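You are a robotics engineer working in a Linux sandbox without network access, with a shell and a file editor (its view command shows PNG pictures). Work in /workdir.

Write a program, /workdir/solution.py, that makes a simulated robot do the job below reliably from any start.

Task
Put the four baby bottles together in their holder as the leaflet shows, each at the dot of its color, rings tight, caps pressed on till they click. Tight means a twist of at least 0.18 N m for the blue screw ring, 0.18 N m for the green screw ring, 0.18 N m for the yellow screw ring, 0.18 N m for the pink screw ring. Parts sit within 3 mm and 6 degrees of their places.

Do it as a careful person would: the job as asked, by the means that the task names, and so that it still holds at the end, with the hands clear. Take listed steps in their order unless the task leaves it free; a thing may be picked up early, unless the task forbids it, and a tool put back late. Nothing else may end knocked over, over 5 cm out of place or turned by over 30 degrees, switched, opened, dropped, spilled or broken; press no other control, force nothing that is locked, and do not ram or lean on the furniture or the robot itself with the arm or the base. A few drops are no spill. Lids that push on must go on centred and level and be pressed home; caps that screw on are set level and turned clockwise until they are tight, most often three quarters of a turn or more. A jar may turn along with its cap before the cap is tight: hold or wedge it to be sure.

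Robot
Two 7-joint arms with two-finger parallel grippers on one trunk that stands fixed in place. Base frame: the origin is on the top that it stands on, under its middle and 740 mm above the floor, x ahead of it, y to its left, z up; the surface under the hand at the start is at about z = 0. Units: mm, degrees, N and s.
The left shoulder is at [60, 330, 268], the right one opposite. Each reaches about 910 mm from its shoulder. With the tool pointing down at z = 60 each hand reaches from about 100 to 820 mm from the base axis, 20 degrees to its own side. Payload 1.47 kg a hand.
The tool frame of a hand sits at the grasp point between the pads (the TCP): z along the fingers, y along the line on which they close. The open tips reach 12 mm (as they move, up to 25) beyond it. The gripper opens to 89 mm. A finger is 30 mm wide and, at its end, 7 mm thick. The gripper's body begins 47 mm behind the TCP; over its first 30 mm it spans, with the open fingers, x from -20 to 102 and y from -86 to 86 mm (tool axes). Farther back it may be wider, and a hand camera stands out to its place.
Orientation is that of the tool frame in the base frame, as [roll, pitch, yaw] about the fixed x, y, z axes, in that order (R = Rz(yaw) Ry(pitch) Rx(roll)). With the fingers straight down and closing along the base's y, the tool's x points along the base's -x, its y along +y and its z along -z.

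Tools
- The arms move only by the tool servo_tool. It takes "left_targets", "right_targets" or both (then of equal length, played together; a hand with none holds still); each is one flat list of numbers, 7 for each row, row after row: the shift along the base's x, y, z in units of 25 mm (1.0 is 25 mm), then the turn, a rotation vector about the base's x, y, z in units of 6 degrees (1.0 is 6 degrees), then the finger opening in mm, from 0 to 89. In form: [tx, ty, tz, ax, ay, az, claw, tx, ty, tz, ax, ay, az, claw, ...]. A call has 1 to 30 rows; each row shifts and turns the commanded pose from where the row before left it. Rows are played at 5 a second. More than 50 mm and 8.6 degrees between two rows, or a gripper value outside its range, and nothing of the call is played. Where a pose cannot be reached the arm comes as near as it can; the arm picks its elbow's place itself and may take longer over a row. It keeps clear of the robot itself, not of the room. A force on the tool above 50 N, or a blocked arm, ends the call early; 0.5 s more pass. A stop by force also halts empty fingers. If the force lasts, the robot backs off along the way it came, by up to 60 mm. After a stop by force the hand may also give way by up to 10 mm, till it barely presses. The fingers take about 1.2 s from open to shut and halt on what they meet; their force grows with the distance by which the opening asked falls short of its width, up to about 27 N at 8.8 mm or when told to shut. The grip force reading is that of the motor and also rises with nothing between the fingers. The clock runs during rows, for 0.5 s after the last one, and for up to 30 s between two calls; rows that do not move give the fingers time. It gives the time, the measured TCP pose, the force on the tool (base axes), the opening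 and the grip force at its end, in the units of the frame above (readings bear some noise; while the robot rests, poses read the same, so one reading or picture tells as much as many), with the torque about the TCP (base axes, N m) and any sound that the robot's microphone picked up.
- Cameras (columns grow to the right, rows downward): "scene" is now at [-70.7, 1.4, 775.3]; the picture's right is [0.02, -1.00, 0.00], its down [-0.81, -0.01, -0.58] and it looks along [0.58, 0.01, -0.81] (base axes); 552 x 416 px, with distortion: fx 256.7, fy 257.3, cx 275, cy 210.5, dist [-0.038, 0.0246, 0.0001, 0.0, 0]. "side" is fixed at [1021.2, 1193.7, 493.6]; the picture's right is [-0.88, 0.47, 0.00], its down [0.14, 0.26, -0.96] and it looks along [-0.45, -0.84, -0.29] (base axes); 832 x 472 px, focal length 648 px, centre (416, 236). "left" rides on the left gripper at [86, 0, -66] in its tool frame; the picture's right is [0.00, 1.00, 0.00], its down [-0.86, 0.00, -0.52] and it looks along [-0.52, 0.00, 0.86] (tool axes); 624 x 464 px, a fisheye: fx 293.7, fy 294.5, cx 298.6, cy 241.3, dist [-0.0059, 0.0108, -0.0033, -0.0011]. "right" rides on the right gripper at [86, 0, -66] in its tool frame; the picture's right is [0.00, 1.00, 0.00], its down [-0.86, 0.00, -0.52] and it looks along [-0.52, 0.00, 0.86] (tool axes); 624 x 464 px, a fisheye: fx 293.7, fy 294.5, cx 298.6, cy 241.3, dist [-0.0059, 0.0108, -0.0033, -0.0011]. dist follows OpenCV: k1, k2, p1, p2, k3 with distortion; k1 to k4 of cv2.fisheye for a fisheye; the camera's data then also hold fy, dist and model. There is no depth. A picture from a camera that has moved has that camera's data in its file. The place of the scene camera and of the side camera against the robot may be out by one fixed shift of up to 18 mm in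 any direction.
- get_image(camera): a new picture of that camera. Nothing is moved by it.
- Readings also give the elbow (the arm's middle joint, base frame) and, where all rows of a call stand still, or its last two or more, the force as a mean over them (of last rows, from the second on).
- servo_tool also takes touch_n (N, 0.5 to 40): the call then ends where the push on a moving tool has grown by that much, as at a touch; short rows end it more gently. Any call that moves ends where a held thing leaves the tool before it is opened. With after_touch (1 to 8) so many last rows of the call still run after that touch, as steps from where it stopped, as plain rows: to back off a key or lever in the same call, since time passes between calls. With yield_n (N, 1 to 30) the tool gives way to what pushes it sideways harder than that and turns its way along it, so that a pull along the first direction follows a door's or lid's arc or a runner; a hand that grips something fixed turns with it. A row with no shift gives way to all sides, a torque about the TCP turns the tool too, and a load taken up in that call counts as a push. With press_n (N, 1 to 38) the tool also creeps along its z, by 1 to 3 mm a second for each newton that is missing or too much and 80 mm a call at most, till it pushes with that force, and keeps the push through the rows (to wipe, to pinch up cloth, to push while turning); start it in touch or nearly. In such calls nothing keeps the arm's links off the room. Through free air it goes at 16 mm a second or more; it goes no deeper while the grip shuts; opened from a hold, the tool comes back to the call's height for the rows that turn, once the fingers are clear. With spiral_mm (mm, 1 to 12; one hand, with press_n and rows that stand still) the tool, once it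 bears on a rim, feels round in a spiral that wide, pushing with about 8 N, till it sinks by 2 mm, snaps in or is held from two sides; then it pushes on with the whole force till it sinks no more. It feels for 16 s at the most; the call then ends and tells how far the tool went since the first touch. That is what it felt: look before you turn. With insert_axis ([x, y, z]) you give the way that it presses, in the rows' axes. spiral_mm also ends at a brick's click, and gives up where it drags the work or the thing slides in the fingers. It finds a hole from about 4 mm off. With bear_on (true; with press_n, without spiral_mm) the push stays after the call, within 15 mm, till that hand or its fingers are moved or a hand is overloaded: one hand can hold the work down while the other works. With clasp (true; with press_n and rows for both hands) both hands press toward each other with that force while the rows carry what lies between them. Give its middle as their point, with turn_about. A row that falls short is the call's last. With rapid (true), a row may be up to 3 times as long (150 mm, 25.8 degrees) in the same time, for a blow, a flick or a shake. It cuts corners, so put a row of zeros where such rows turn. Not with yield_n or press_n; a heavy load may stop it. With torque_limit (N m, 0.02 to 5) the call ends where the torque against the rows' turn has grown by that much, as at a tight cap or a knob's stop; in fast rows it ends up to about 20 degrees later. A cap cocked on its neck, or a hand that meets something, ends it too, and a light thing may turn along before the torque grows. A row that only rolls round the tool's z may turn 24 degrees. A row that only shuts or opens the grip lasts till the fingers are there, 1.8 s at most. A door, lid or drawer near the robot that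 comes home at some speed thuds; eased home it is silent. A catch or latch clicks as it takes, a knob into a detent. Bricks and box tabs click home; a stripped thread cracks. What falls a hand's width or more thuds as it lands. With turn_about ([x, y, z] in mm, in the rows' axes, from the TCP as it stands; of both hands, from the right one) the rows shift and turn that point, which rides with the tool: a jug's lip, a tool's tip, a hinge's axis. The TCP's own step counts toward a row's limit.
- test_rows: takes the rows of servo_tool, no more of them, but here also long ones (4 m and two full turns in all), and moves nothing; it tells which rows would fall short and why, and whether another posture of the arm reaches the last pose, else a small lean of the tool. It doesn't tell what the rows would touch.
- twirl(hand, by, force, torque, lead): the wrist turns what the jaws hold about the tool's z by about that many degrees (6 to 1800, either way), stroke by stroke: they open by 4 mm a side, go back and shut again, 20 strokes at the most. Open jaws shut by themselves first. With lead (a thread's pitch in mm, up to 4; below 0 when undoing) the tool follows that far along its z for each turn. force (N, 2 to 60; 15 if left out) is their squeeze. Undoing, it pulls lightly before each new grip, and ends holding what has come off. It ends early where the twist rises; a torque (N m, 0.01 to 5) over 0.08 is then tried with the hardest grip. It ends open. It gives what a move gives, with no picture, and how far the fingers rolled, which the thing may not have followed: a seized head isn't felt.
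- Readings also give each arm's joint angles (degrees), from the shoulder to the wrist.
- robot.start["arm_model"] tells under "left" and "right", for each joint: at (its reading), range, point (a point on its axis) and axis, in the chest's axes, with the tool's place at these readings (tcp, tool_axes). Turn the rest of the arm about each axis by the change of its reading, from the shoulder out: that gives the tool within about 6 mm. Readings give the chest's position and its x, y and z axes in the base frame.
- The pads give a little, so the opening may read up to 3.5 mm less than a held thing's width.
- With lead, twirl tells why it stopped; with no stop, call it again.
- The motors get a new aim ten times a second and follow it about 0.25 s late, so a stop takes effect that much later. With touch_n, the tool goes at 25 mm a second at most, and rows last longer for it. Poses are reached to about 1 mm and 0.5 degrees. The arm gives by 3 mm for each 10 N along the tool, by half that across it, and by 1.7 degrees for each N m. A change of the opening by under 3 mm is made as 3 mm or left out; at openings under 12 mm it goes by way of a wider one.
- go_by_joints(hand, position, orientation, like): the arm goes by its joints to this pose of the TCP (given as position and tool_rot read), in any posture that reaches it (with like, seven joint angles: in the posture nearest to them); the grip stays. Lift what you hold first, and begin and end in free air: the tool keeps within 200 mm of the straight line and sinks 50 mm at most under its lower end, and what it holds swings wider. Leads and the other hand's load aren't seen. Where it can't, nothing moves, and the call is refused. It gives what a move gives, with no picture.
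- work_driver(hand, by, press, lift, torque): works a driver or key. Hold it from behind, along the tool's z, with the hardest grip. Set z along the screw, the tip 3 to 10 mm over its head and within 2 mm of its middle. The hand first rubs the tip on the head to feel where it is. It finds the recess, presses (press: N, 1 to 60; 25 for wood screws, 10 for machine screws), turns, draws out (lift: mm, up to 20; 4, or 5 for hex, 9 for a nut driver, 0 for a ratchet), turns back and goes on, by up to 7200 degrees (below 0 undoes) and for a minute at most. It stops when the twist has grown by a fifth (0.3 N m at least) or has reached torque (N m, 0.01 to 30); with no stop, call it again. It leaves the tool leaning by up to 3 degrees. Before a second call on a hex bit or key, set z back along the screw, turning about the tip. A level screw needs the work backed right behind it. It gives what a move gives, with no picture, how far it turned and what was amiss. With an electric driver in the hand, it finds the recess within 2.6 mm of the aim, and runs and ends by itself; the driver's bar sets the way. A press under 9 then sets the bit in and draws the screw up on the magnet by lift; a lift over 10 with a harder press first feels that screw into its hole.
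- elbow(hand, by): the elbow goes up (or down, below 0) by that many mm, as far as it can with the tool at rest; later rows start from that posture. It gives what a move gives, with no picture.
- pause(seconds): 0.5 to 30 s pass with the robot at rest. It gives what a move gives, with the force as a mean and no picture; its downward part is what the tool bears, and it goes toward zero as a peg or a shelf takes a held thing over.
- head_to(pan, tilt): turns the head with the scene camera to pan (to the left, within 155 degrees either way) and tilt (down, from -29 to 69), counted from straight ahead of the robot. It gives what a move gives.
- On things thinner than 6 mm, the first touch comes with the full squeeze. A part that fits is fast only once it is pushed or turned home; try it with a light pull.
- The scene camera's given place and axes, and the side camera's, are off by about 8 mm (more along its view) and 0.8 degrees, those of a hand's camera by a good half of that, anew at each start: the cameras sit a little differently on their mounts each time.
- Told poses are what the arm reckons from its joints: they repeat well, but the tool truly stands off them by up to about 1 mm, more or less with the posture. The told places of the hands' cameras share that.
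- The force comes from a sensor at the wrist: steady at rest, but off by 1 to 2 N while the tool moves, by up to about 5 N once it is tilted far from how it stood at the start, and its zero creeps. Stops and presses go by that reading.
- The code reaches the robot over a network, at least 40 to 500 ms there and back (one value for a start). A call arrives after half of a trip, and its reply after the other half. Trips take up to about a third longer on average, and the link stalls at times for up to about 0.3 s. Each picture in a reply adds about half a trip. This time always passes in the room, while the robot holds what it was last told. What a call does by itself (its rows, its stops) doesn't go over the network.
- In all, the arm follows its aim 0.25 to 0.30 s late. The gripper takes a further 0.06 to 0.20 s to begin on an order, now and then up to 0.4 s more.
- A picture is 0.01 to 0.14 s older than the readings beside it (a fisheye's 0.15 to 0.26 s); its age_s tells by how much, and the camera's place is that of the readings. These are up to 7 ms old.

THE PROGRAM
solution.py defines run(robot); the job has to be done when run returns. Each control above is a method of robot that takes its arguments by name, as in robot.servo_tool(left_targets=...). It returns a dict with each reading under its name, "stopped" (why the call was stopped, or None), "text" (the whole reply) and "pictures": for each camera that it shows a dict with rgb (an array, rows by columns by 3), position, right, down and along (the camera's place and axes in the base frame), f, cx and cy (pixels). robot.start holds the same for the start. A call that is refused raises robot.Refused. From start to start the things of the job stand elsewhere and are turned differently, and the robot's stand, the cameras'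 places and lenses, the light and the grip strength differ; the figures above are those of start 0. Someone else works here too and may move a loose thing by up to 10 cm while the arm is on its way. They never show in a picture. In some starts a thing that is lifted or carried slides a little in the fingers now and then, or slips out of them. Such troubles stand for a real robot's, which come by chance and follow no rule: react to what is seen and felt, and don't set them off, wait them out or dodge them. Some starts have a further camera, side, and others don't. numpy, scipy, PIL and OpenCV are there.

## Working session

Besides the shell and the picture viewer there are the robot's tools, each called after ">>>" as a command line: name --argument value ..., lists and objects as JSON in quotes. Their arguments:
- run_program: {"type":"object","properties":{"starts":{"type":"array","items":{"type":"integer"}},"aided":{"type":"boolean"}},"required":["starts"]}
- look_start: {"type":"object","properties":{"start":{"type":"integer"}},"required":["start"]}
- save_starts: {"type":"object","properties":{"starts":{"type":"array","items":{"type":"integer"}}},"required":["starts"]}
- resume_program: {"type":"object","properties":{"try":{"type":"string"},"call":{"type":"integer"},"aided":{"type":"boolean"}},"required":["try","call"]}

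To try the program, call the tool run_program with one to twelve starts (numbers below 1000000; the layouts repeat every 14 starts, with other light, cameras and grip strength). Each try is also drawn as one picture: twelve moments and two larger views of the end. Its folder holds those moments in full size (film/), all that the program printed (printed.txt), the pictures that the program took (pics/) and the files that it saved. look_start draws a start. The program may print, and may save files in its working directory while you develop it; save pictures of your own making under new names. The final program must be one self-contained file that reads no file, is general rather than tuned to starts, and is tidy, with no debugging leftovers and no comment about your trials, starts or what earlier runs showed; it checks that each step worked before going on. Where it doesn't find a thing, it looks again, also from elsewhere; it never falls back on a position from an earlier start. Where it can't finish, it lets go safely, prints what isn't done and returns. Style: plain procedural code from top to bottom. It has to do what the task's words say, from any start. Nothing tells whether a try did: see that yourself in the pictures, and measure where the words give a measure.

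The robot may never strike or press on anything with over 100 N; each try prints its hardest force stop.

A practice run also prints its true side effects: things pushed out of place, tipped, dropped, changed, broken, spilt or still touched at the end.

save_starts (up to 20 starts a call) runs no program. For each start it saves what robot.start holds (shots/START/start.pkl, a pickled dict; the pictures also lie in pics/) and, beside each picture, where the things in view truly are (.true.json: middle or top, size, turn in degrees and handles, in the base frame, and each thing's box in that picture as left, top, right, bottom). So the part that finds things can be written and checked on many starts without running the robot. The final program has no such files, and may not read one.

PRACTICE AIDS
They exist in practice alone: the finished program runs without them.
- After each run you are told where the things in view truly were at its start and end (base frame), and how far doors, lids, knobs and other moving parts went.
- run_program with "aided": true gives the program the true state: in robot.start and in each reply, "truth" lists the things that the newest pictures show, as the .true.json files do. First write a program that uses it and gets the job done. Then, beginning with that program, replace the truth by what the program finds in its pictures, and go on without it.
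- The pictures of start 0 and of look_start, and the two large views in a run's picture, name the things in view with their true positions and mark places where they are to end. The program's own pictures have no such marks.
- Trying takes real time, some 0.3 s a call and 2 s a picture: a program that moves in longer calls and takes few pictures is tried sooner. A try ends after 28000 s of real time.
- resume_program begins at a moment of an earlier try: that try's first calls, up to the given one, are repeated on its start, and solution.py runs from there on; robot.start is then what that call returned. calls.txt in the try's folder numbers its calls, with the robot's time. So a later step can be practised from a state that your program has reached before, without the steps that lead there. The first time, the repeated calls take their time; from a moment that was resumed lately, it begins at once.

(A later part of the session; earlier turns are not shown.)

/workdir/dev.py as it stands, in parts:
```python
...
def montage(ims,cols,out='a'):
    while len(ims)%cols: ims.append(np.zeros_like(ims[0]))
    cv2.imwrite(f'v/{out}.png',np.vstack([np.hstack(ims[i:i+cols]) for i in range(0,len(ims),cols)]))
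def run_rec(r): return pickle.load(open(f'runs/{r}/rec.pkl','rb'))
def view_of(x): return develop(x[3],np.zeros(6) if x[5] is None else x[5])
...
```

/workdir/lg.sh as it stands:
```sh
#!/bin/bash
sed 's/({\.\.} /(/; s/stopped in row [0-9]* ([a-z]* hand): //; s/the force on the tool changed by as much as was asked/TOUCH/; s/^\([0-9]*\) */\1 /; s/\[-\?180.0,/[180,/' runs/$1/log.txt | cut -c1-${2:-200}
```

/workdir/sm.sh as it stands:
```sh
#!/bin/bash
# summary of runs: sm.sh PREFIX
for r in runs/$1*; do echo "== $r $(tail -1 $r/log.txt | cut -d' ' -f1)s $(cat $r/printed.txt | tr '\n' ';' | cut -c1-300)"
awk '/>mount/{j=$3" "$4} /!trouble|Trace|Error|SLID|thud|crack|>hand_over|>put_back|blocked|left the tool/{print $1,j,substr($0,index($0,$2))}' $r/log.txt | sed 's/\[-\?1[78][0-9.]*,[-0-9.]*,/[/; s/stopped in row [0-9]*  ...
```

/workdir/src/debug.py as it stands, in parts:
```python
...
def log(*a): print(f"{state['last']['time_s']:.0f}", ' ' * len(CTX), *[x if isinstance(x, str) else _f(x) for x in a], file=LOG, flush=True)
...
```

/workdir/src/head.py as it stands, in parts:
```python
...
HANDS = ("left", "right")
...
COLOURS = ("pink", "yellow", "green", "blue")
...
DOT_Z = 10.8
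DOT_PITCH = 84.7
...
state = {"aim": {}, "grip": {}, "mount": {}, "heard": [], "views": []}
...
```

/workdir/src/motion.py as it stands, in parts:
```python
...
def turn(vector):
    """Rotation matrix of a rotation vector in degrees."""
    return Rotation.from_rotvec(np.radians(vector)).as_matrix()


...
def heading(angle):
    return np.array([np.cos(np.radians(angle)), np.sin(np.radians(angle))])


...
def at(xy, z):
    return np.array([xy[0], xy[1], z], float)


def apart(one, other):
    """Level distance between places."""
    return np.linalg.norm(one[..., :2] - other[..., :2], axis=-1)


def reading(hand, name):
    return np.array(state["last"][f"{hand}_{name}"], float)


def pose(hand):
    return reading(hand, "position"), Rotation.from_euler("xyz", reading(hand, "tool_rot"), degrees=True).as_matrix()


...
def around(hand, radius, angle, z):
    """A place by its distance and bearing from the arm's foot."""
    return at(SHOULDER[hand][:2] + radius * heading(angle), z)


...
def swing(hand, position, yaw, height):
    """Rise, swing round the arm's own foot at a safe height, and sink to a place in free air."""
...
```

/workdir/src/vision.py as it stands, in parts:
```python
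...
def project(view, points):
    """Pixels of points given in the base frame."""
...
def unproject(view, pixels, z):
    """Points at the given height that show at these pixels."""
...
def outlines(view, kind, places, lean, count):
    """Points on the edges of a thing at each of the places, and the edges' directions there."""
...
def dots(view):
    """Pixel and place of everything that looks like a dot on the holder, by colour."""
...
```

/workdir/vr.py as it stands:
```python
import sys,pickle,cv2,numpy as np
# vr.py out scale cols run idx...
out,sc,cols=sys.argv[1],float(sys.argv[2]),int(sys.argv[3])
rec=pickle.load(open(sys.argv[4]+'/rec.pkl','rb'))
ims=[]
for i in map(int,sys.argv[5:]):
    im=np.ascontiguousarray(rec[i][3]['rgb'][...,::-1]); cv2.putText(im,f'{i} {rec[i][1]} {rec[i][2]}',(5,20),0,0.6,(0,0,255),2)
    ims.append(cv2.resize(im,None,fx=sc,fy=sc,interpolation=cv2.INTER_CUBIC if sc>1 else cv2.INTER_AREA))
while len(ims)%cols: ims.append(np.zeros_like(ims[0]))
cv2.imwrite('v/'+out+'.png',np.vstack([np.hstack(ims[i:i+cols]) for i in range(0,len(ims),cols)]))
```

>>> run_program --starts '[145,102,140,142,147,149]'

```text
start 145: the program ran to its end; ended at 740 s after 339 calls; force stops 0; side effects: none; picture: runs/027_start145/film.png
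truly, at the start (base frame, mm): bottle holder middle [198.0, -252.0, 16.0], turned 90.0 degrees; blue baby bottle middle [223.0, -549.0, 60.0], turned 86.0 degrees; vent tube middle [307.0, -663.0, 52.0], turned 86.0 degrees; rubber nipple middle [296.0, -24.0, 28.0], turned 90.0 degrees; green baby bottle middle [136.0, -591.0, 60.0], turned 86.0 degrees; vent tube middle [311.0, -607.0, 52.0], turned 86.0 degrees; rubber nipple middle [296.0, 60.0, 28.0], turned 90.0 degrees; yellow baby bottle middle [142.0, -499.0, 60.0], turned 86.0 degrees; vent tube middle [315.0, -551.0, 52.0], turned 86.0 degrees; rubber nipple middle [296.0, 144.0, 28.0], turned 90.0 degrees; pink baby bottle middle [217.0, -640.0, 60.0], turned 86.0 degrees; vent tube middle [319.0, -495.0, 52.0], turned 86.0 degrees; rubber nipple middle [296.0, 228.0, 28.0], turned 90.0 degrees; blue screw ring middle [212.0, 144.0, 19.0], turned 90.0 degrees; blue bottle cap middle [126.0, 60.0, 33.0], turned 90.0 degrees; green screw ring middle [212.0, -24.0, 19.0], turned 90.0 degrees
truly, at the end (base frame, mm): bottle holder middle [198.0, -252.0, 16.0], turned 90.0 degrees; blue baby bottle middle [222.0, -547.0, 60.0], turned 88.0 degrees; vent tube middle [308.0, -662.0, 52.0], turned 86.0 degrees; rubber nipple middle [296.0, -24.0, 28.0], turned 90.0 degrees; green baby bottle middle [135.0, -589.0, 60.0], turned 88.0 degrees; vent tube middle [311.0, -606.0, 52.0], turned 86.0 degrees; rubber nipple middle [296.0, 60.0, 28.0], turned 90.0 degrees; yellow baby bottle middle [191.0, -209.0, 60.0], turned 172.0 degrees; vent tube middle [315.0, -550.0, 52.0], turned 85.0 degrees; rubber nipple middle [296.0, 144.0, 28.0], turned 90.0 degrees; pink baby bottle middle [205.0, -643.0, 60.0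], turned 87.0 degrees; vent tube middle [318.0, -494.0, 52.0], turned 88.0 degrees; rubber nipple middle [296.0, 228.0, 28.0], turned 90.0 degrees; blue screw ring middle [212.0, 144.0, 19.0], turned 90.0 degrees; blue bottle cap middle [126.0, 60.0, 33.0], turned 90.0 degrees; green screw ring middle [212.0, -24.0, 19.0], turned 90.0 degrees
blue bottle: the right wrist did not flip
pink bottle: the bottle met something 28 mm over its place
green bottle: the right wrist did not flip
yellow bottle: the right wrist did not flip
not done: the pink bottle, from its bottle on
not done: the yellow bottle, from its tube on
not done: the green bottle, from its bottle on
not done: the blue bottle, from its bottle on

start 102: the program ran to its end; ended at 1139 s after 621 calls; force stops 0; side effects: none; picture: runs/027_start102/film.png
truly, at the start (base frame, mm): bottle holder middle [434.0, -130.0, 16.0], turned 89.0 degrees; blue baby bottle middle [460.0, -400.0, 60.0], turned 91.0 degrees; vent tube middle [553.0, -507.0, 52.0], turned 91.0 degrees; rubber nipple middle [546.0, 126.0, 28.0], turned 90.0 degrees; green baby bottle middle [377.0, -449.0, 60.0], turned 91.0 degrees; vent tube middle [553.0, -451.0, 52.0], turned 91.0 degrees; rubber nipple middle [546.0, 210.0, 28.0], turned 90.0 degrees; yellow baby bottle middle [376.0, -357.0, 60.0], turned 91.0 degrees; vent tube middle [552.0, -395.0, 52.0], turned 91.0 degrees; rubber nipple middle [546.0, 294.0, 28.0], turned 90.0 degrees; pink baby bottle middle [461.0, -492.0, 60.0], turned 91.0 degrees; vent tube middle [551.0, -339.0, 52.0], turned 91.0 degrees; rubber nipple middle [546.0, 378.0, 28.0], turned 90.0 degrees; blue screw ring middle [462.0, 294.0, 19.0], turned 90.0 degrees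; blue bottle cap middle [376.0, 210.0, 33.0], turned 90.0 degrees; green screw ring middle [462.0, 126.0, 19.0], turned 90.0 degrees
truly, at the end (base frame, mm): bottle holder middle [435.0, -130.0, 16.0], turned 90.0 degrees; blue baby bottle middle [427.0, -257.0, 60.0], turned 84.0 degrees; vent tube middle [429.0, -87.0, 79.0], turned 84.0 degrees; rubber nipple middle [429.0, -87.0, 131.0], turned 84.0 degrees; green baby bottle middle [428.0, -173.0, 60.0], turned 86.0 degrees; vent tube middle [428.0, -173.0, 79.0], turned 95.0 degrees; rubber nipple middle [428.0, -172.0, 131.0], turned 88.0 degrees; yellow baby bottle middle [429.0, -87.0, 60.0], turned 86.0 degrees; vent tube middle [428.0, -257.0, 79.0], turned 83.0 degrees; rubber nipple middle [427.0, -257.0, 131.0], turned 84.0 degrees; pink baby bottle middle [429.0, -3.0, 60.0], turned 84.0 degrees; vent tube middle [429.0, -3.0, 79.0], turned 85.0 degrees; rubber nipple middle [429.0, -3.0, 131.0], turned 79.0 degrees; blue screw ring middle [427.0, -257.0, 109.0], turned 79.0 degrees; blue bottle cap middle [427.0, -257.0, 135.0], turned 90.0 degrees; green screw ring middle [428.0, -173.0, 109.0], turned 77.0 degrees

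start 140: the program ran to its end; ended at 1215 s after 607 calls; force stops 1, the hardest at 50 N; side effects: none; picture: runs/027_start140/film.png
truly, at the start (base frame, mm): bottle holder middle [452.0, -4.0, 16.0], turned 97.0 degrees; blue baby bottle middle [469.0, -304.0, 60.0], turned 91.0 degrees; vent tube middle [562.0, -411.0, 52.0], turned 91.0 degrees; rubber nipple middle [546.0, 226.0, 28.0], turned 90.0 degrees; green baby bottle middle [385.0, -354.0, 60.0], turned 91.0 degrees; vent tube middle [561.0, -355.0, 52.0], turned 91.0 degrees; rubber nipple middle [546.0, 310.0, 28.0], turned 90.0 degrees; yellow baby bottle middle [384.0, -262.0, 60.0], turned 91.0 degrees; vent tube middle [561.0, -299.0, 52.0], turned 91.0 degrees; rubber nipple middle [546.0, 394.0, 28.0], turned 90.0 degrees; pink baby bottle middle [470.0, -396.0, 60.0], turned 91.0 degrees; vent tube middle [560.0, -243.0, 52.0], turned 91.0 degrees; rubber nipple middle [546.0, 478.0, 28.0], turned 90.0 degrees; blue screw ring middle [462.0, 394.0, 19.0], turned 90.0 degrees; blue bottle cap middle [376.0, 310.0, 33.0], turned 90.0 degrees; green screw ring middle [462.0, 226.0, 19.0], turned 90.0 degrees
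truly, at the end (base frame, mm): bottle holder middle [453.0, -4.0, 16.0], turned 96.0 degrees; blue baby bottle middle [295.0, -121.0, 27.0], turned -11.0 degrees; vent tube middle [562.0, -411.0, 52.0], turned 91.0 degrees; rubber nipple middle [433.0, 121.0, 131.0], turned 88.0 degrees; green baby bottle middle [451.0, -47.0, 60.0], turned 90.0 degrees; vent tube middle [442.0, 38.0, 79.0], turned 103.0 degrees; rubber nipple middle [452.0, -48.0, 131.0], turned 92.0 degrees; yellow baby bottle middle [442.0, 38.0, 60.0], turned 102.0 degrees; vent tube middle [451.0, -48.0, 79.0], turned 91.0 degrees; rubber nipple middle [441.0, 38.0, 131.0], turned 91.0 degrees; pink baby bottle middle [433.0, 122.0, 60.0], turned 45.0 degrees; vent tube middle [433.0, 122.0, 79.0], turned 89.0 degrees; rubber nipple middle [546.0, 478.0, 28.0], turned 90.0 degrees; blue screw ring middle [462.0, 394.0, 19.0], turned 90.0 degrees; blue bottle cap middle [376.0, 310.0, 33.0], turned 90.0 degrees; green screw ring middle [451.0, -47.0, 109.0], turned 53.0 degrees
blue bottle: the bottle does not show on its bottle
not done: the blue bottle, from its bottle on

start 142: the program ran to its end; ended at 1222 s after 636 calls; force stops 0; side effects: none; picture: runs/027_start142/film.png
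truly, at the start (base frame, mm): bottle holder middle [404.0, -15.0, 16.0], turned 83.0 degrees; blue baby bottle middle [457.0, -307.0, 60.0], turned 91.0 degrees; vent tube middle [551.0, -413.0, 52.0], turned 91.0 degrees; rubber nipple middle [546.0, 226.0, 28.0], turned 90.0 degrees; green baby bottle middle [374.0, -357.0, 60.0], turned 91.0 degrees; vent tube middle [550.0, -357.0, 52.0], turned 91.0 degrees; rubber nipple middle [546.0, 310.0, 28.0], turned 90.0 degrees; yellow baby bottle middle [372.0, -265.0, 60.0], turned 91.0 degrees; vent tube middle [549.0, -301.0, 52.0], turned 91.0 degrees; rubber nipple middle [546.0, 394.0, 28.0], turned 90.0 degrees; pink baby bottle middle [459.0, -399.0, 60.0], turned 91.0 degrees; vent tube middle [547.0, -246.0, 52.0], turned 91.0 degrees; rubber nipple middle [546.0, 478.0, 28.0], turned 90.0 degrees; blue screw ring middle [462.0, 394.0, 19.0], turned 90.0 degrees; blue bottle cap middle [376.0, 310.0, 33.0], turned 90.0 degrees; green screw ring middle [462.0, 226.0, 19.0], turned 90.0 degrees
truly, at the end (base frame, mm): bottle holder middle [406.0, -14.0, 16.0], turned 83.0 degrees; blue baby bottle middle [384.0, -139.0, 60.0], turned 81.0 degrees; vent tube middle [403.0, 29.0, 79.0], turned 79.0 degrees; rubber nipple middle [384.0, -138.0, 131.0], turned 79.0 degrees; green baby bottle middle [394.0, -55.0, 60.0], turned 85.0 degrees; vent tube middle [393.0, -55.0, 79.0], turned 86.0 degrees; rubber nipple middle [413.0, 113.0, 131.0], turned 81.0 degrees; yellow baby bottle middle [403.0, 29.0, 60.0], turned 79.0 degrees; vent tube middle [413.0, 114.0, 79.0], turned 81.0 degrees; rubber nipple middle [393.0, -55.0, 131.0], turned 84.0 degrees; pink baby bottle middle [413.0, 114.0, 60.0], turned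 81.0 degrees; vent tube middle [384.0, -139.0, 79.0], turned 81.0 degrees; rubber nipple middle [404.0, 29.0, 131.0], turned 81.0 degrees; blue screw ring middle [384.0, -139.0, 109.0], turned 73.0 degrees; blue bottle cap middle [384.0, -139.0, 135.0], turned 85.0 degrees; green screw ring middle [394.0, -55.0, 109.0], turned 74.0 degrees

start 147: the program ran to its end; ended at 1581 s after 583 calls; force stops 6, the hardest at 71 N; side effects: baby bottle green on the floor; picture: runs/027_start147/film.png
truly, at the start (base frame, mm): bottle holder middle [411.0, -1.0, 16.0], turned 96.0 degrees; blue baby bottle middle [456.0, -306.0, 60.0], turned 90.0 degrees; vent tube middle [549.0, -413.0, 52.0], turned 90.0 degrees; rubber nipple middle [546.0, 226.0, 28.0], turned 90.0 degrees; green baby bottle middle [373.0, -355.0, 60.0], turned 90.0 degrees; vent tube middle [549.0, -357.0, 52.0], turned 90.0 degrees; rubber nipple middle [546.0, 310.0, 28.0], turned 90.0 degrees; yellow baby bottle middle [372.0, -263.0, 60.0], turned 90.0 degrees; vent tube middle [548.0, -301.0, 52.0], turned 90.0 degrees; rubber nipple middle [546.0, 394.0, 28.0], turned 90.0 degrees; pink baby bottle middle [457.0, -398.0, 60.0], turned 90.0 degrees; vent tube middle [548.0, -245.0, 52.0], turned 90.0 degrees; rubber nipple middle [546.0, 478.0, 28.0], turned 90.0 degrees; blue screw ring middle [462.0, 394.0, 19.0], turned 90.0 degrees; blue bottle cap middle [376.0, 310.0, 33.0], turned 90.0 degrees; green screw ring middle [462.0, 226.0, 19.0], turned 90.0 degrees
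truly, at the end (base frame, mm): bottle holder middle [411.0, -1.0, 16.0], turned 96.0 degrees; blue baby bottle middle [416.0, -129.0, 60.0], turned 97.0 degrees; vent tube middle [549.0, -413.0, 52.0], turned 90.0 degrees; rubber nipple middle [546.0, 226.0, 28.0], turned 90.0 degrees; green baby bottle middle [1494.0, -282.0, -713.0], turned 81.0 degrees; vent tube middle [549.0, -357.0, 52.0], turned 90.0 degrees; rubber nipple middle [546.0, 310.0, 28.0], turned 90.0 degrees; yellow baby bottle middle [293.0, -283.0, 30.0], turned 105.0 degrees; vent tube middle [417.0, -129.0, 79.0], turned 94.0 degrees; rubber nipple middle [546.0, 394.0, 28.0], turned 90.0 degrees; pink baby bottle middle [451.0, -403.0, 60.0], turned 82.0 degrees; vent tube middle [548.0, -245.0, 52.0], turned 90.0 degrees; rubber nipple middle [546.0, 478.0, 28.0], turned 90.0 degrees; blue screw ring middle [462.0, 394.0, 19.0], turned 90.0 degrees; blue bottle cap middle [376.0, 310.0, 33.0], turned 90.0 degrees; green screw ring middle [462.0, 226.0, 19.0], turned 90.0 degrees
pink bottle: the bottle met something 29 mm over its place
green bottle: the bottle was not found
yellow bottle: the right hand did not get to [ 417. -460.  320.]: stopped in row 3 (right hand): the force on the tool passed its limit at 59 N (the readings are from after the stop); the commanded pose is now the measured one
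blue bottle: the push was stopped
not done: the pink bottle, from its bottle on
not done: the yellow bottle, from its bottle on
not done: the green bottle, from its bottle on
not done: the blue bottle, from its tube on

start 149: the program ran to its end; ended at 63 s after 23 calls; force stops 0; side effects: none; picture: runs/027_start149/film.png
truly, at the start (base frame, mm): bottle holder middle [384.0, -108.0, 16.0], turned 91.0 degrees; blue baby bottle middle [473.0, -387.0, 60.0], turned 89.0 degrees; vent tube middle [564.0, -497.0, 52.0], turned 89.0 degrees; rubber nipple middle [546.0, 126.0, 28.0], turned 90.0 degrees; green baby bottle middle [389.0, -434.0, 60.0], turned 89.0 degrees; vent tube middle [564.0, -441.0, 52.0], turned 89.0 degrees; rubber nipple middle [546.0, 210.0, 28.0], turned 90.0 degrees; yellow baby bottle middle [390.0, -342.0, 60.0], turned 89.0 degrees; vent tube middle [565.0, -385.0, 52.0], turned 89.0 degrees; rubber nipple middle [546.0, 294.0, 28.0], turned 90.0 degrees; pink baby bottle middle [472.0, -479.0, 60.0], turned 89.0 degrees; vent tube middle [566.0, -329.0, 52.0], turned 89.0 degrees; rubber nipple middle [546.0, 378.0, 28.0], turned 90.0 degrees; blue screw ring middle [462.0, 294.0, 19.0], turned 90.0 degrees; blue bottle cap middle [376.0, 210.0, 33.0], turned 90.0 degrees; green screw ring middle [462.0, 126.0, 19.0], turned 90.0 degrees
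truly, at the end (base frame, mm): bottle holder middle [384.0, -108.0, 16.0], turned 91.0 degrees; blue baby bottle middle [473.0, -387.0, 60.0], turned 89.0 degrees; vent tube middle [564.0, -497.0, 52.0], turned 89.0 degrees; rubber nipple middle [546.0, 126.0, 28.0], turned 90.0 degrees; green baby bottle middle [389.0, -434.0, 60.0], turned 89.0 degrees; vent tube middle [564.0, -441.0, 52.0], turned 89.0 degrees; rubber nipple middle [546.0, 210.0, 28.0], turned 90.0 degrees; yellow baby bottle middle [390.0, -342.0, 60.0], turned 89.0 degrees; vent tube middle [565.0, -385.0, 52.0], turned 89.0 degrees; rubber nipple middle [546.0, 294.0, 28.0], turned 90.0 degrees; pink baby bottle middle [472.0, -479.0, 60.0], turned 89.0 degrees; vent tube middle [566.0, -329.0, 52.0], turned 89.0 degrees; rubber nipple middle [546.0, 378.0, 28.0], turned 90.0 degrees; blue screw ring middle [462.0, 294.0, 19.0], turned 90.0 degrees; blue bottle cap middle [376.0, 210.0, 33.0], turned 90.0 degrees; green screw ring middle [462.0, 126.0, 19.0], turned 90.0 degrees
stopped: the holder was not found
not done: the pink bottle, from its bottle on
not done: the yellow bottle, from its bottle on
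not done: the green bottle, from its bottle on
not done: the blue bottle, from its bottle on
```

```bash
cd /workdir; ./sm.sh 027
```

```text
== runs/027_start102 1139s 
409 (nipple pink) held nipple [-0.3,-0.0,28.8] ([2.7,1.1,35.1] 16.03 0.57 0.24) SLID
503 (ring blue) !trouble the left hand did not get to [371. 548. 320.]: out of reach
975 (cap blue) !trouble the left hand did not get to [371. 548. 320.]: out of reach
== runs/027_start140 1215s blue bottle: the bottle does not show on its bottle;not done: the blue bottle, from its bottle on;
85 (bottle blue) held bottle [-0.6,-0.0,71.1] ([15.4,0.6,62.5] 19.28 1.92 1.28) SLID
91 (bottle blue) !trouble the bottle met something 30 mm over its place
94 (bottle blue) held bottle [-0.6,-0.0,71.1] ([12.0,0.1,63.5] 19.19 1.88 0.85) SLID
100 (bottle blue) !trouble the bottle met something 29 mm over its place
104 (bottle blue) held bottle [-0.6,-0.0,71.1] ([61.5] 19.25 1.89 0.79) SLID
109 (bottle blue) !trouble the bottle met something 31 mm over its place
111 (bottle blue) >put_back ()
142 (bottle blue) held bottle [-0.2,-0.0,69.9] ([20.1,-0.2,60.8] 19.26 1.77 1.22) SLID
148 (bottle blue) !trouble the bottle met something 31 mm over its place
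151 (bottle blue) held bottle [-0.2,-0.0,69.9] ([14.8,0.1,62.6] 19.18 1.77 1.05) SLID
157 (bottle blue) !trouble the bottle met something 29 mm over its place
161 (bottle blue) held bottle [-0.2,-0.0,69.9] ([15.0,0.0,62.6] 19.23 1.67 0.89) SLID
166 (bottle blue) !trouble the bottle met something 29 mm over its place
168 (bottle blue) >put_back ()
== runs/027_start142 1221s 
178 (bottle yellow) !trouble the bottle met something 17 mm over its place
443 (nipple pink) !trouble the fingers did not close on the nipple
519 (nipple yellow) .pick [543.3,478.0,84.4] [-0.9] F [-0.4,-0.3,-0.3] Mz 0.02 g 17.60 0.20 the held thing left the tool 
519 (nipple yellow) !trouble the nipple slipped out
568 (ring blue) held ring [0.4,-0.0,24.3] ([-0.7,-1.6,25.9] -1.01 1.42 1.13) SLID
920 (ring yellow) held ring [-0.1,-0.0,24.3] ([-1.0,-1.8,25.9] -1.07 1.39 1.07) SLID
1044 (cap blue) !trouble the cap met something 4 mm over its place
== runs/027_start145 740s blue bottle: the right wrist did not flip;pink bottle: the bottle met something 28 mm over its place;green bottle: the right wrist did not flip;yellow bottle: the right wrist did not flip;not done: the pink bottle, from its bottle on;not done: the yellow bottle, from its tube on;not done: the green 
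82 (bottle blue) !trouble the right wrist did not flip
85 (bottle blue) !trouble the right wrist did not flip
88 (bottle blue) !trouble the right wrist did not flip
89 (bottle blue) >put_back ()
122 (bottle blue) !trouble the right wrist did not flip
125 (bottle blue) !trouble the right wrist did not flip
128 (bottle blue) !trouble the right wrist did not flip
129 (bottle blue) >put_back ()
164 (bottle blue) !trouble the right wrist did not flip
167 (bottle blue) !trouble the right wrist did not flip
168 (bottle blue) >put_back ()
206 (bottle pink) held bottle [-0.4,0.0,70.2] ([6.1,0.2,63.3] 16.96 1.67 1.21) SLID
212 (bottle pink) !trouble the bottle met something 29 mm over its place
215 (bottle pink) held bottle [-0.4,0.0,70.2] ([4.8,0.4,63.7] 16.87 1.77 0.76) SLID
== runs/027_start147 1581s pink bottle: the bottle met something 29 mm over its place;green bottle: the bottle was not found;yellow bottle: the right hand did not get to [ 417. -460.  320.]: stopped in row 3 (right hand): the force on the tool passed its limit at 59 N (the readings are from after the stop); the commanded pose
126 (bottle pink) held bottle [0.4,-0.0,70.6] ([13.8,-0.1,61.9] 21.07 1.56 1.01) SLID
132 (bottle pink) !trouble the bottle met something 30 mm over its place
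136 (bottle pink) held bottle [0.4,-0.0,70.6] ([19.0,0.3,60.0] 21.08 1.49 0.70) SLID
141 (bottle pink) !trouble the bottle met something 39 mm over its place
145 (bottle pink) held bottle [0.4,-0.0,70.6] ([60.2] 21.04 1.57 0.28) SLID
150 (bottle pink) !trouble the bottle met something 38 mm over its place
152 (bottle pink) >put_back ()
187 (bottle pink) held bottle [-0.2,-0.0,70.9] ([19.3,0.5,60.0] 21.13 1.59 1.02) SLID
193 (bottle pink) !trouble the bottle met something 33 mm over its place
197 (bottle pink) held bottle [-0.2,-0.0,70.9] ([20.1,0.2,59.8] 21.02 1.50 0.84) SLID
202 (bottle pink) !trouble the bottle met something 32 mm over its place
206 (bottle pink) held bottle [-0.2,-0.0,70.9] ([19.6,-0.7,59.9] 21.07 1.52 0.79) SLID
212 (bottle pink) !trouble the bottle met something 32 mm over its place
213 (bottle pink) >put_back ()
== runs/027_start149 63s stopped: the holder was not found;not done: the pink bottle, from its bottle on;not done: the yellow bottle, from its bottle on;not done: the green bottle, from its bottle on;not done: the blue bottle, from its bottle on;
```

```bash
cd /workdir && ./lg.sh 027_start140 170 | awk '$1>=84 && $1<=92' ; ./lg.sh 027_start145 250 | awk '$1>=70 && $1<=83' | tail -8;  ./lg.sh 027_start102 330 | awk '$1>=495 && $1<=510' | grep -v fit | tail -6; python3 vr.py a 0.66 3 runs/027_start149 0 1 2 3 4 5
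```

```text
85 look 15 right [435.7,-131.1,200.0]
85 <fit (well [460.6,-131.6,10.0] 3.00) ([460.8,-131.6,10.0] 1.62)
85 held bottle [-0.6,-0.0,71.1] ([15.4,0.6,62.5] 19.28 1.92 1.28) SLID
91 .sink [445.3,-132.4,102.7] [-179.9,-0.3,6.2] F [-0.1,0.3,0.2] Mz -0.01 g 53.20 27.10 TOUCH 
91 !set_on the bottle met something 30 mm over its place
91 !trouble the bottle met something 30 mm over its place
71 >pick (right bottle [222.4,-547.7,10.0])
75 .sink [222.2,-547.9,80.0] [179.8,0.2,0.3] F [-0.1,0.8,0.5] Mz 0.00 g 72.00 0.00  
77 .fingers [222.1,-547.9,80.1] [179.8,0.2,0.3] F [0.2,0.8,0.6] Mz 0.00 g 53.60 24.60  
79 >set_on (blue)
79 >flip (right -14.08 200)
82 !flip the right wrist did not flip
82 !set_on the right wrist did not flip
82 !trouble the right wrist did not flip
498 .sink [425.1,-257.2,132.1] [-179.9,0.1,0.4] F [-0.4,-0.2,1.3] Mz 0.01 g 51.90 21.80 TOUCH 
499 .fingers [425.1,-257.1,131.9] [-179.9,0.1,0.4] F [-0.5,0.0,0.5] Mz 0.01 g 65.50 0.00  
500 >fasten (left ring blue)
503 !fasten the left hand did not get to [371. 548. 320.]: out of reach
503 !trouble the left hand did not get to [371. 548. 320.]: out of reach
503 >fasten (left ring blue)
```

View /workdir/v/a.png

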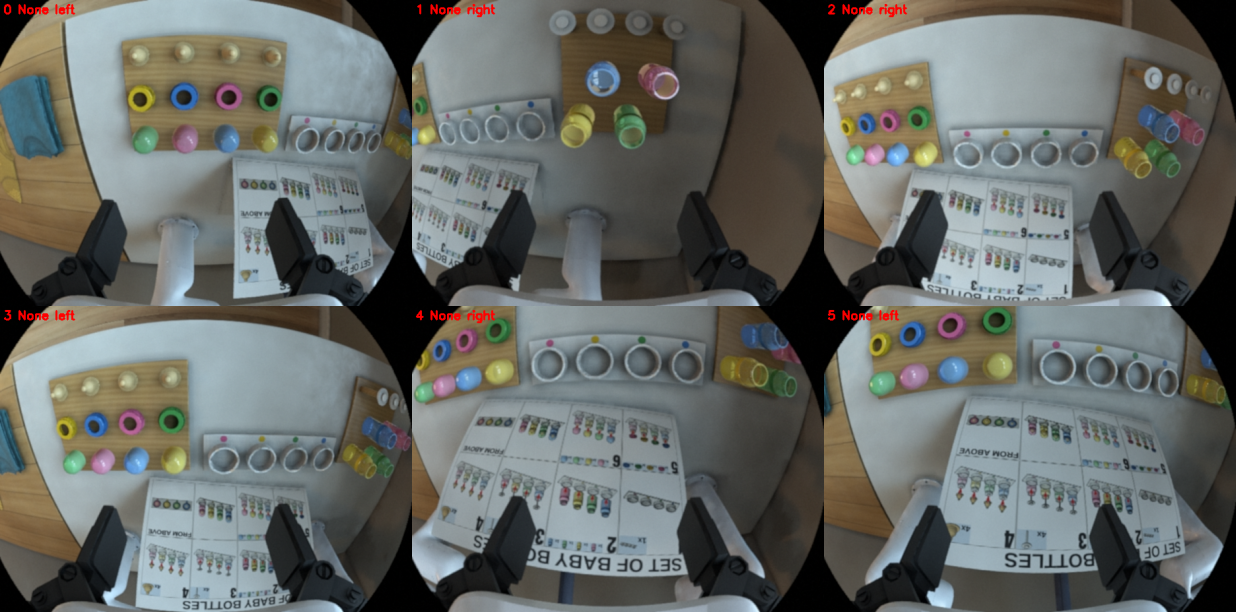

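```bash
cd /workdir && cat > t10.py <<'E'
from dev import *
rec=run_rec('027_start149')
T=at([384,-108],DOT_Z)+np.outer(DOT_PITCH*np.array([1.5,.5,-.5,-1.5]),at(heading(91),0))+at(34.6*heading(1),0)
for i in (0,1,2,3,4):
    v=view_of(rec[i]); d=dots(v)
    print(i,{c:[p[1][:2].round() for p in d[c] if apart(p[1],T).min()<20] for c in d})
    light=np.log(cv2.GaussianBlur(rec[i][3]['rgb'].astype(np.float32),(0,0),.8)+4); r,g,b=np.moveaxis(light,-1,0); ch=r-(g+b)/2+.866j*(g-b)
    pal=light.min(-1); gr=ch[pal>=np.percentile(pal,75)]; w=np.median(gr.real)+1j*np.median(gr.imag)
    for px in project(v,T).round().astype(int):
        win=(ch-w)[px[1]-9:px[1]+10,px[0]-9:px[0]+10].ravel()
        if len(win): z=win[np.abs(win).argmax()]; print('   ',np.angle(z,deg=True).round(),np.abs(z).round(2),end='')
    print(' white',np.round(w,2))
ims=[]
for r,i in (('027_start140',15),('027_start140',16),('027_start145',None)):
    rec=run_rec(r)
    if i is None: i=[k for k,x in enumerate(rec) if 'set_on' in x[0]][0]
    x=rec[i]; v=view_of(x); pos,rot=x[4]
    im=x[3]['rgb'][...,::-1].copy()
    for foot,tilt,col in ((x[8],0,(0,255,0)),({15:[15.4,.6,62.5],16:[12,.1,63.5]}.get(i,[6.1,.2,63.3]),19.2 if r[-1]=='0' else 17,(0,0,255))):
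        lean=rot@turn([0,tilt,0])@np.diag([1.,-1,-1])
        for q in project(v,outlines(v,'bottle',(pos+rot@np.array(foot))[None],lean,48)[0][0]): cv2.circle(im,tuple(q.round().astype(int).tolist()),1,col,-1)
    ims.append(im[:,100:520])
montage(ims,3)
E
python3 t10.py
```

```text
0 {'pink': [array([419.,  24.])], 'yellow': [], 'green': [], 'blue': []}
    -33.0 0.44    49.0 0.48    148.0 0.25    -147.0 0.38 white (-0.13-0.03j)
1 {'pink': [array([428.,  21.])], 'yellow': [], 'green': [], 'blue': [array([ 429., -234.])]}
    -30.0 0.44    53.0 1.04    123.0 0.56    -154.0 0.92 white (-0.07-0.01j)
2 {'pink': [array([427.,  21.])], 'yellow': [], 'green': [], 'blue': [array([ 428., -234.])]}
    -32.0 0.59    54.0 1.37    127.0 0.61    -153.0 0.85 white (-0.08-0.02j)
3 {'pink': [array([417.,  24.])], 'yellow': [], 'green': [array([ 421., -146.])], 'blue': [array([ 422., -231.])]}
    -32.0 0.6    53.0 1.22    131.0 0.5    -150.0 0.61 white (-0.13-0.03j)
4 {'pink': [array([426.,  21.])], 'yellow': [], 'green': [array([ 428., -149.])], 'blue': [array([ 428., -235.])]}
    -32.0 0.6    54.0 1.38    127.0 0.62    -153.0 0.83 white (-0.09-0.02j)
```

View /workdir/v/a.png

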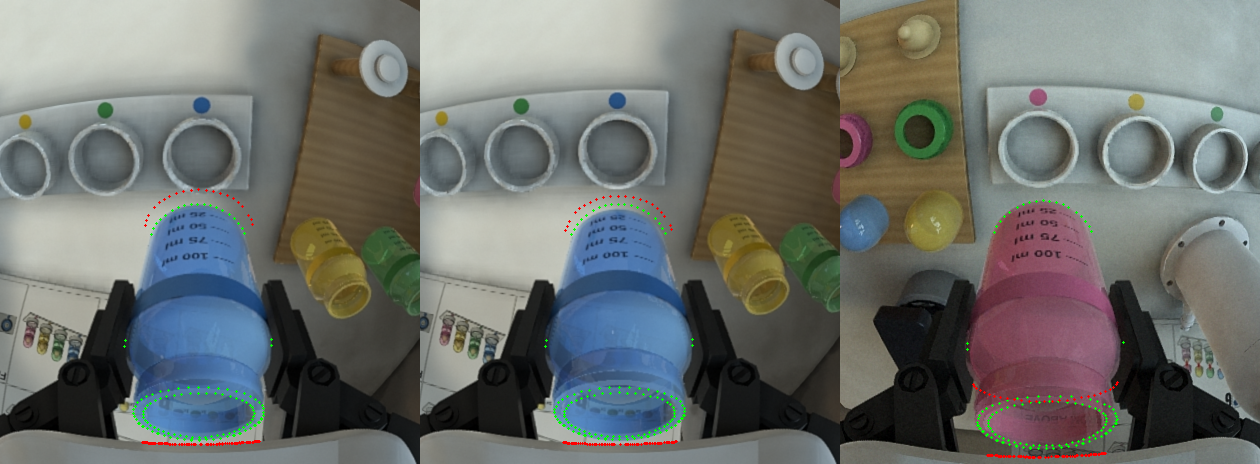

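```bash
cd /workdir && cat > t10.py <<'E'
from dev import *
rec=run_rec('027_start149')
T=at([384,-108],DOT_Z)+np.outer(DOT_PITCH*np.array([1.5,.5,-.5,-1.5]),at(heading(91),0))+at(34.6*heading(1),0)
for i in (2,3,4):
    v=view_of(rec[i])
    for k,c in enumerate(COLOURS):
        count, labels, stats, _ = cv2.connectedComponentsWithStats(v["tints"][c].astype(np.uint8))
        for label in np.flatnonzero((stats[:, 4] > 5) & (stats[:, 4] < 4000)):
            rows, columns = np.nonzero(labels == label); w=v['depth'][rows,columns]; px=np.stack([columns,rows],1)
            if apart(unproject(v,px.mean(0),DOT_Z),T[k])>15: continue
            core=w>.55*np.percentile(w,80)
            print(i,c,stats[label,4],*[2*np.sqrt(np.abs(np.linalg.eigvalsh(np.cov(unproject(v,p,DOT_Z)[:,:2].T)))) for p in (px[core],px)])
ims=[]
for r,kinds in (('027_start102',('nipple','cap')),('027_start142',('nipple','cap'))):
    for i,x in enumerate(run_rec(r)):
        if 'set_on' in x[0] and x[1][0] in kinds:
            im=np.ascontiguousarray(x[3]['rgb'][190:450,190:410,::-1]); cv2.putText(im,f'{r[-3:]} {i} {x[1][1]}',(5,15),0,0.5,(0,0,255),1); ims.append(im)
montage(ims,6)
E
python3 t10.py; grep -h ' held ' runs/027_start102/log.txt runs/027_start142/log.txt | grep -E 'nipple|cap|tube' | sed 's/  */ /g'
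```

```text
2 pink 71 [5.95 6.32] [7.13 7.5 ]
2 yellow 52 [5.24 5.48] [5.79 6.12]
2 green 65 [5.46 5.81] [6.64 6.78]
2 blue 69 [5.85 6.04] [7.31 7.37]
3 pink 77 [5.99 6.31] [7.14 7.47]
3 yellow 46 [5.49 5.82] [5.71 6.34]
3 green 40 [5.73 5.96] [6.11 6.33]
3 blue 37 [5.63 6.06] [6.55 7.16]
4 pink 92 [6.07 6.33] [7.01 7.28]
4 yellow 82 [5.43 5.61] [6.3  6.51]
4 green 90 [5.7  6.02] [6.63 6.96]
4 blue 87 [5.78 6.13] [6.99 7.44]
189 held tube [0.1,-0.0,98.2] ([-3.8,-0.1,99.5] -2.09 0.79 0.73) 
234 held tube [-0.3,0.0,98.7] ([0.6,-0.0,98.1] 0.25 0.66 0.66) 
281 held tube [-0.5,-0.0,98.7] ([-5.9,-0.2,100.7] -3.42 0.71 0.65) 
328 held tube [0.0,0.0,98.9] ([-3.8,-0.6,102.9] 0.21 0.81 0.65) 
379 held nipple [0.5,0.0,28.3] ([-6.0,-0.0,31.8] -3.59 0.52 0.37) 
409 held nipple [-0.3,-0.0,28.8] ([2.7,1.1,35.1] 16.03 0.57 0.24) SLID
435 held nipple [-0.3,0.0,29.2] ([-2.0,1.4,32.3] 0.59 0.56 0.47) 
462 held nipple [-0.2,-0.0,29.1] ([-8.4,0.2,34.3] -0.50 0.43 0.59) 
963 held cap [-0.2,0.0,33.1] ([1.2,1.0,30.5] -3.73 1.29 1.16) 
1020 held cap [0.4,-0.0,32.1] ([2.2,0.8,30.6] -0.21 1.16 1.10) 
1064 held cap [0.2,0.0,32.7] ([2.1,0.8,31.5] -0.77 1.24 1.10) 
1108 held cap [0.9,-0.0,33.3] ([2.6,0.5,32.3] 0.06 1.14 1.08) 
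214 held tube [0.1,0.0,98.7] ([-0.2,-0.6,101.3] 2.55 0.98 0.84) 
264 held tube [0.3,-0.0,98.5] ([-0.9,-0.2,101.4] 0.99 0.85 0.72) 
314 held tube [0.1,-0.0,98.4] ([0.2,-0.6,100.4] 2.52 0.91 0.78) 
364 held tube [0.9,-0.0,98.8] ([1.9,-0.4,100.7] 2.68 0.87 0.73) 
417 held nipple [-1.1,-0.0,29.6] ([4.3,-0.0,32.3] 24.15 0.37 0.60) 
462 held nipple [-0.2,0.0,29.7] ([0.5,-1.4,26.3] -8.77 0.48 0.46) 
492 held nipple [-0.1,-0.0,29.3] ([11.6,1.9,21.4] 26.15 0.52 0.59) 
538 held nipple [0.5,0.0,28.8] ([1.3,-1.7,26.0] -8.30 0.58 0.59) 
1037 held cap [-0.5,-0.0,33.4] ([-1.3,-0.2,33.9] -5.04 1.16 1.19) 
1047 held cap [-0.5,-0.0,33.4] ([-1.4,0.1,30.1] -14.87 1.15 1.44) 
1095 held cap [-0.3,0.0,32.7] ([-0.8,-0.3,32.1] -3.51 1.08 1.02) 
1143 held cap [0.4,-0.0,33.2] ([-1.8,-0.3,32.7] -9.64 1.20 1.08) 
1188 held cap [-0.0,0.0,32.9] ([-2.1,-1.4,33.0] -3.53 1.13 1.04) 
```

View /workdir/v/a.png

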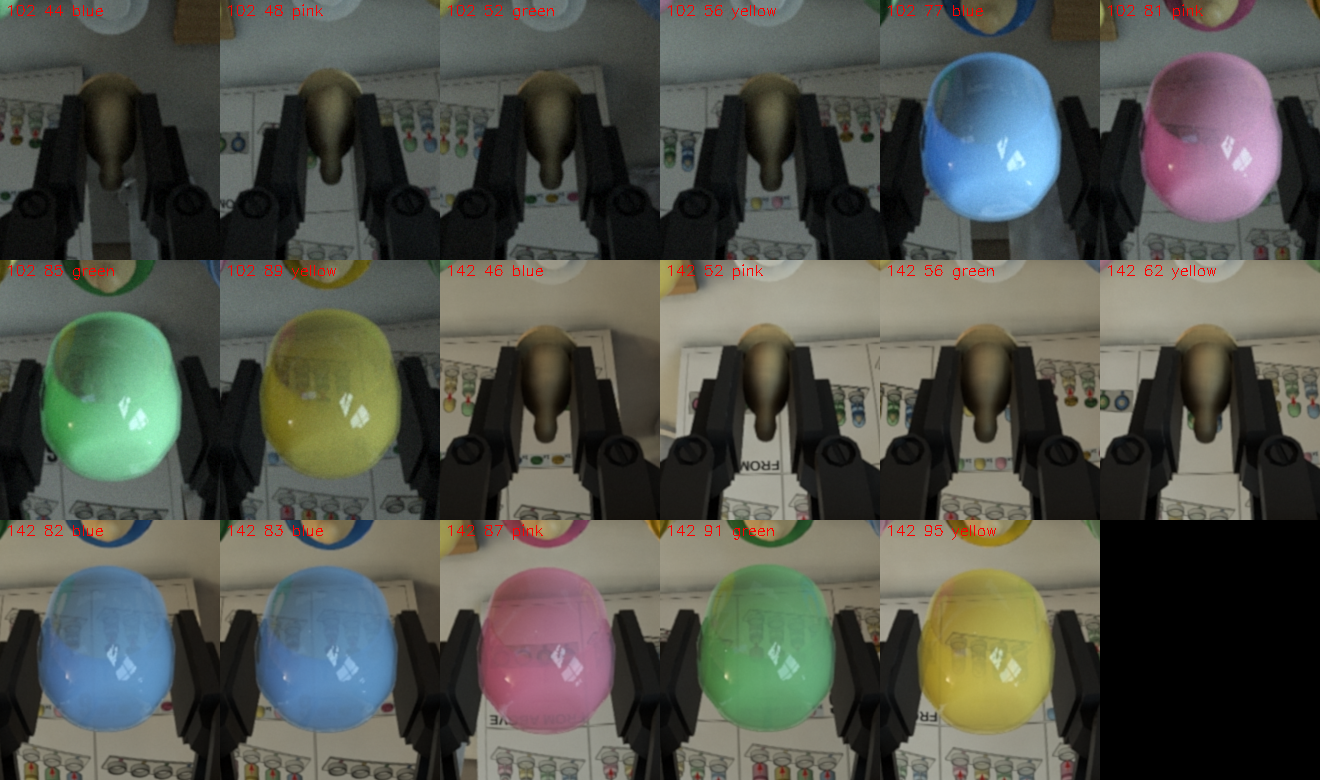

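```bash
cd /workdir && awk '$2>498 && $2<515' runs/027_start102/calls.txt; ./lg.sh 027_start102 200 | awk '$1>=503 && $1<=522' | head -8; echo; ./lg.sh 027_start140 170 | awk '$1>=100 && $1<=185' | grep -v -E 'fit|look|^[0-9]* [<>]hover|!set' | head -50; grep -n 'go_by' runs/027_start145/calls.txt | head -5
```

```text
287 498.8 s servo_tool
288 500.2 s servo_tool
289 501.3 s servo_tool
290 502.9 s servo_tool
291 509.6 s servo_tool
292 510.4 s servo_tool
293 513.1 s servo_tool
294 513.2 s get_image
503 !fasten the left hand did not get to [371. 548. 320.]: out of reach
503 !trouble the left hand did not get to [371. 548. 320.]: out of reach
503 >fasten (left ring blue)
513 look 61 right [396.6,-257.0,199.6]
513 <fit (ring [426.8,-256.5,107.5] 3.00) ([426.0,-256.5,107.5] 1.33)
513 <fit (nipple [426.8,-256.5,113.0] 3.00) ([423.6,-256.1,113.0] 0.88)
513 >screw_ring (right blue [426.0,-256.5,107.5])
516 .fingers [425.4,-257.2,180.4] [180,0.0,0.4] F [-0.1,-0.6,-0.5] Mz 0.00 g 58.00 0.10  

100 .sink [448.6,-132.7,102.5] [-179.8,-0.2,6.2] F [0.2,0.1,0.7] Mz 0.00 g 53.20 27.40 TOUCH 
100 !trouble the bottle met something 29 mm over its place
102 >set_on (blue)
104 held bottle [-0.6,-0.0,71.1] ([18.2,-0.5,61.5] 19.25 1.89 0.79) SLID
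109 .sink [443.2,-133.6,102.8] [-179.9,0.1,6.1] F [-0.3,0.0,1.3] Mz -0.02 g 53.20 27.10 TOUCH 
109 !trouble the bottle met something 31 mm over its place
111 >put_back ()
119 .sink [469.9,-304.8,86.7] [-179.7,0.0,-0.5] F [0.1,0.0,0.1] Mz -0.01 g 52.80 27.40  
121 .sink [470.0,-303.7,85.2] [-179.7,-0.1,-0.5] F [0.1,0.2,0.7] Mz 0.00 g 52.80 27.20 TOUCH 
122 .fingers [470.0,-303.7,85.2] [-179.7,0.0,-0.5] F [0.0,0.3,0.3] Mz 0.00 g 67.20 0.00  
131 >pick (right bottle [465.7,-302.9,10.0])
135 .sink [465.5,-303.4,79.6] [-179.9,-0.4,40.0] F [-0.1,-0.1,0.3] Mz -0.01 g 72.00 0.10  
138 .fingers [465.8,-303.4,79.9] [-179.9,-0.4,40.0] F [-0.1,0.0,0.6] Mz 0.00 g 53.60 26.90  
140 >set_on (blue)
142 held bottle [-0.2,-0.0,69.9] ([20.1,-0.2,60.8] 19.26 1.77 1.22) SLID
148 .sink [441.2,-132.9,101.6] [180,0.0,6.4] F [-0.4,0.3,1.6] Mz 0.00 g 53.60 27.20 TOUCH 
148 !trouble the bottle met something 31 mm over its place
150 >set_on (blue)
151 held bottle [-0.2,-0.0,69.9] ([14.8,0.1,62.6] 19.18 1.77 1.05) SLID
157 .sink [446.9,-132.2,101.5] [179.9,0.0,6.0] F [-0.1,0.3,0.6] Mz -0.01 g 53.60 27.10 TOUCH 
157 !trouble the bottle met something 29 mm over its place
159 >set_on (blue)
161 held bottle [-0.2,-0.0,69.9] ([15.0,0.0,62.6] 19.23 1.67 0.89) SLID
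166 .sink [447.1,-132.4,101.2] [-179.9,-0.3,6.3] F [0.2,0.3,0.3] Mz -0.01 g 53.60 26.40 TOUCH 
166 !trouble the bottle met something 29 mm over its place
168 >put_back ()
176 .sink [465.9,-302.9,87.6] [-179.6,-0.1,39.7] F [-0.1,0.0,0.0] Mz -0.01 g 53.60 26.90  
179 .sink [466.3,-302.9,80.6] [179.6,-0.2,40.2] F [-0.3,0.1,0.7] Mz -0.01 g 53.60 26.90 TOUCH 
180 .fingers [466.3,-302.9,80.6] [179.7,-0.2,40.2] F [-0.2,0.1,0.4] Mz -0.01 g 66.80 0.10  
225:225 503.8 s go_by_joints
246:246 554.3 s go_by_joints
```

```bash
cd /workdir && awk '$2>76 && $2<86' runs/027_start145/calls.txt; cat > /tmp/x3.py <<'E'

np.set_printoptions(precision=0, suppress=True, linewidth=250)
def run(robot):
    state.update(robot=robot, last=robot.start, held=None)
    for hand in HANDS: state["grip"][hand], state["aim"][hand] = 0., pose(hand)
    h='right'
    print(reading(h,'position'),reading(h,'joint angles'),reading(h,'finger_gap'))
    for r,z,b,y in ((280,280,-14,50),(280,330,-14,50),(340,300,-14,50),(340,340,-14,50),(400,300,-14,50),(280,280,40,50),(280,280,-40,50),(340,300,15,50),(340,300,-14,90),(340,300,-70,50)):
        p=around(h,r,b,z)
        try: swing(h,p,b-y,200.)
        except Trouble as e: print(e)
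        for back in (0,1):
            like={280:[-60.0, -15, 49, 118, -168, -72, -146],340:[-100,-13,90,105,-167,-74,-145],400:[-125,-20,118,92,-165,-76,-143]}[r]
            if back: like=[0.,-30,0,135,0,77,50]
            like=np.array(like,float); like[0]+=b; like[6]+=y-50
            try:
                state['last']=robot.go_by_joints(hand=h,position=p.tolist(),orientation=[180.,0.,float(b-y)],like=like.tolist())
                print(r,z,b,y,back,reading(h,'joint angles'),reading(h,'finger_gap'),state['last']['stopped'])
            except robot.Refused as e: print(r,z,b,y,back,'refused',str(e)[:160]); break
E
cat src/head.py src/motion.py src/vision.py /tmp/x3.py > solution.py
```

```text
32 77.1 s servo_tool
33 79.0 s servo_tool
34 82.2 s servo_tool
35 83.5 s servo_tool
36 85.0 s servo_tool
```

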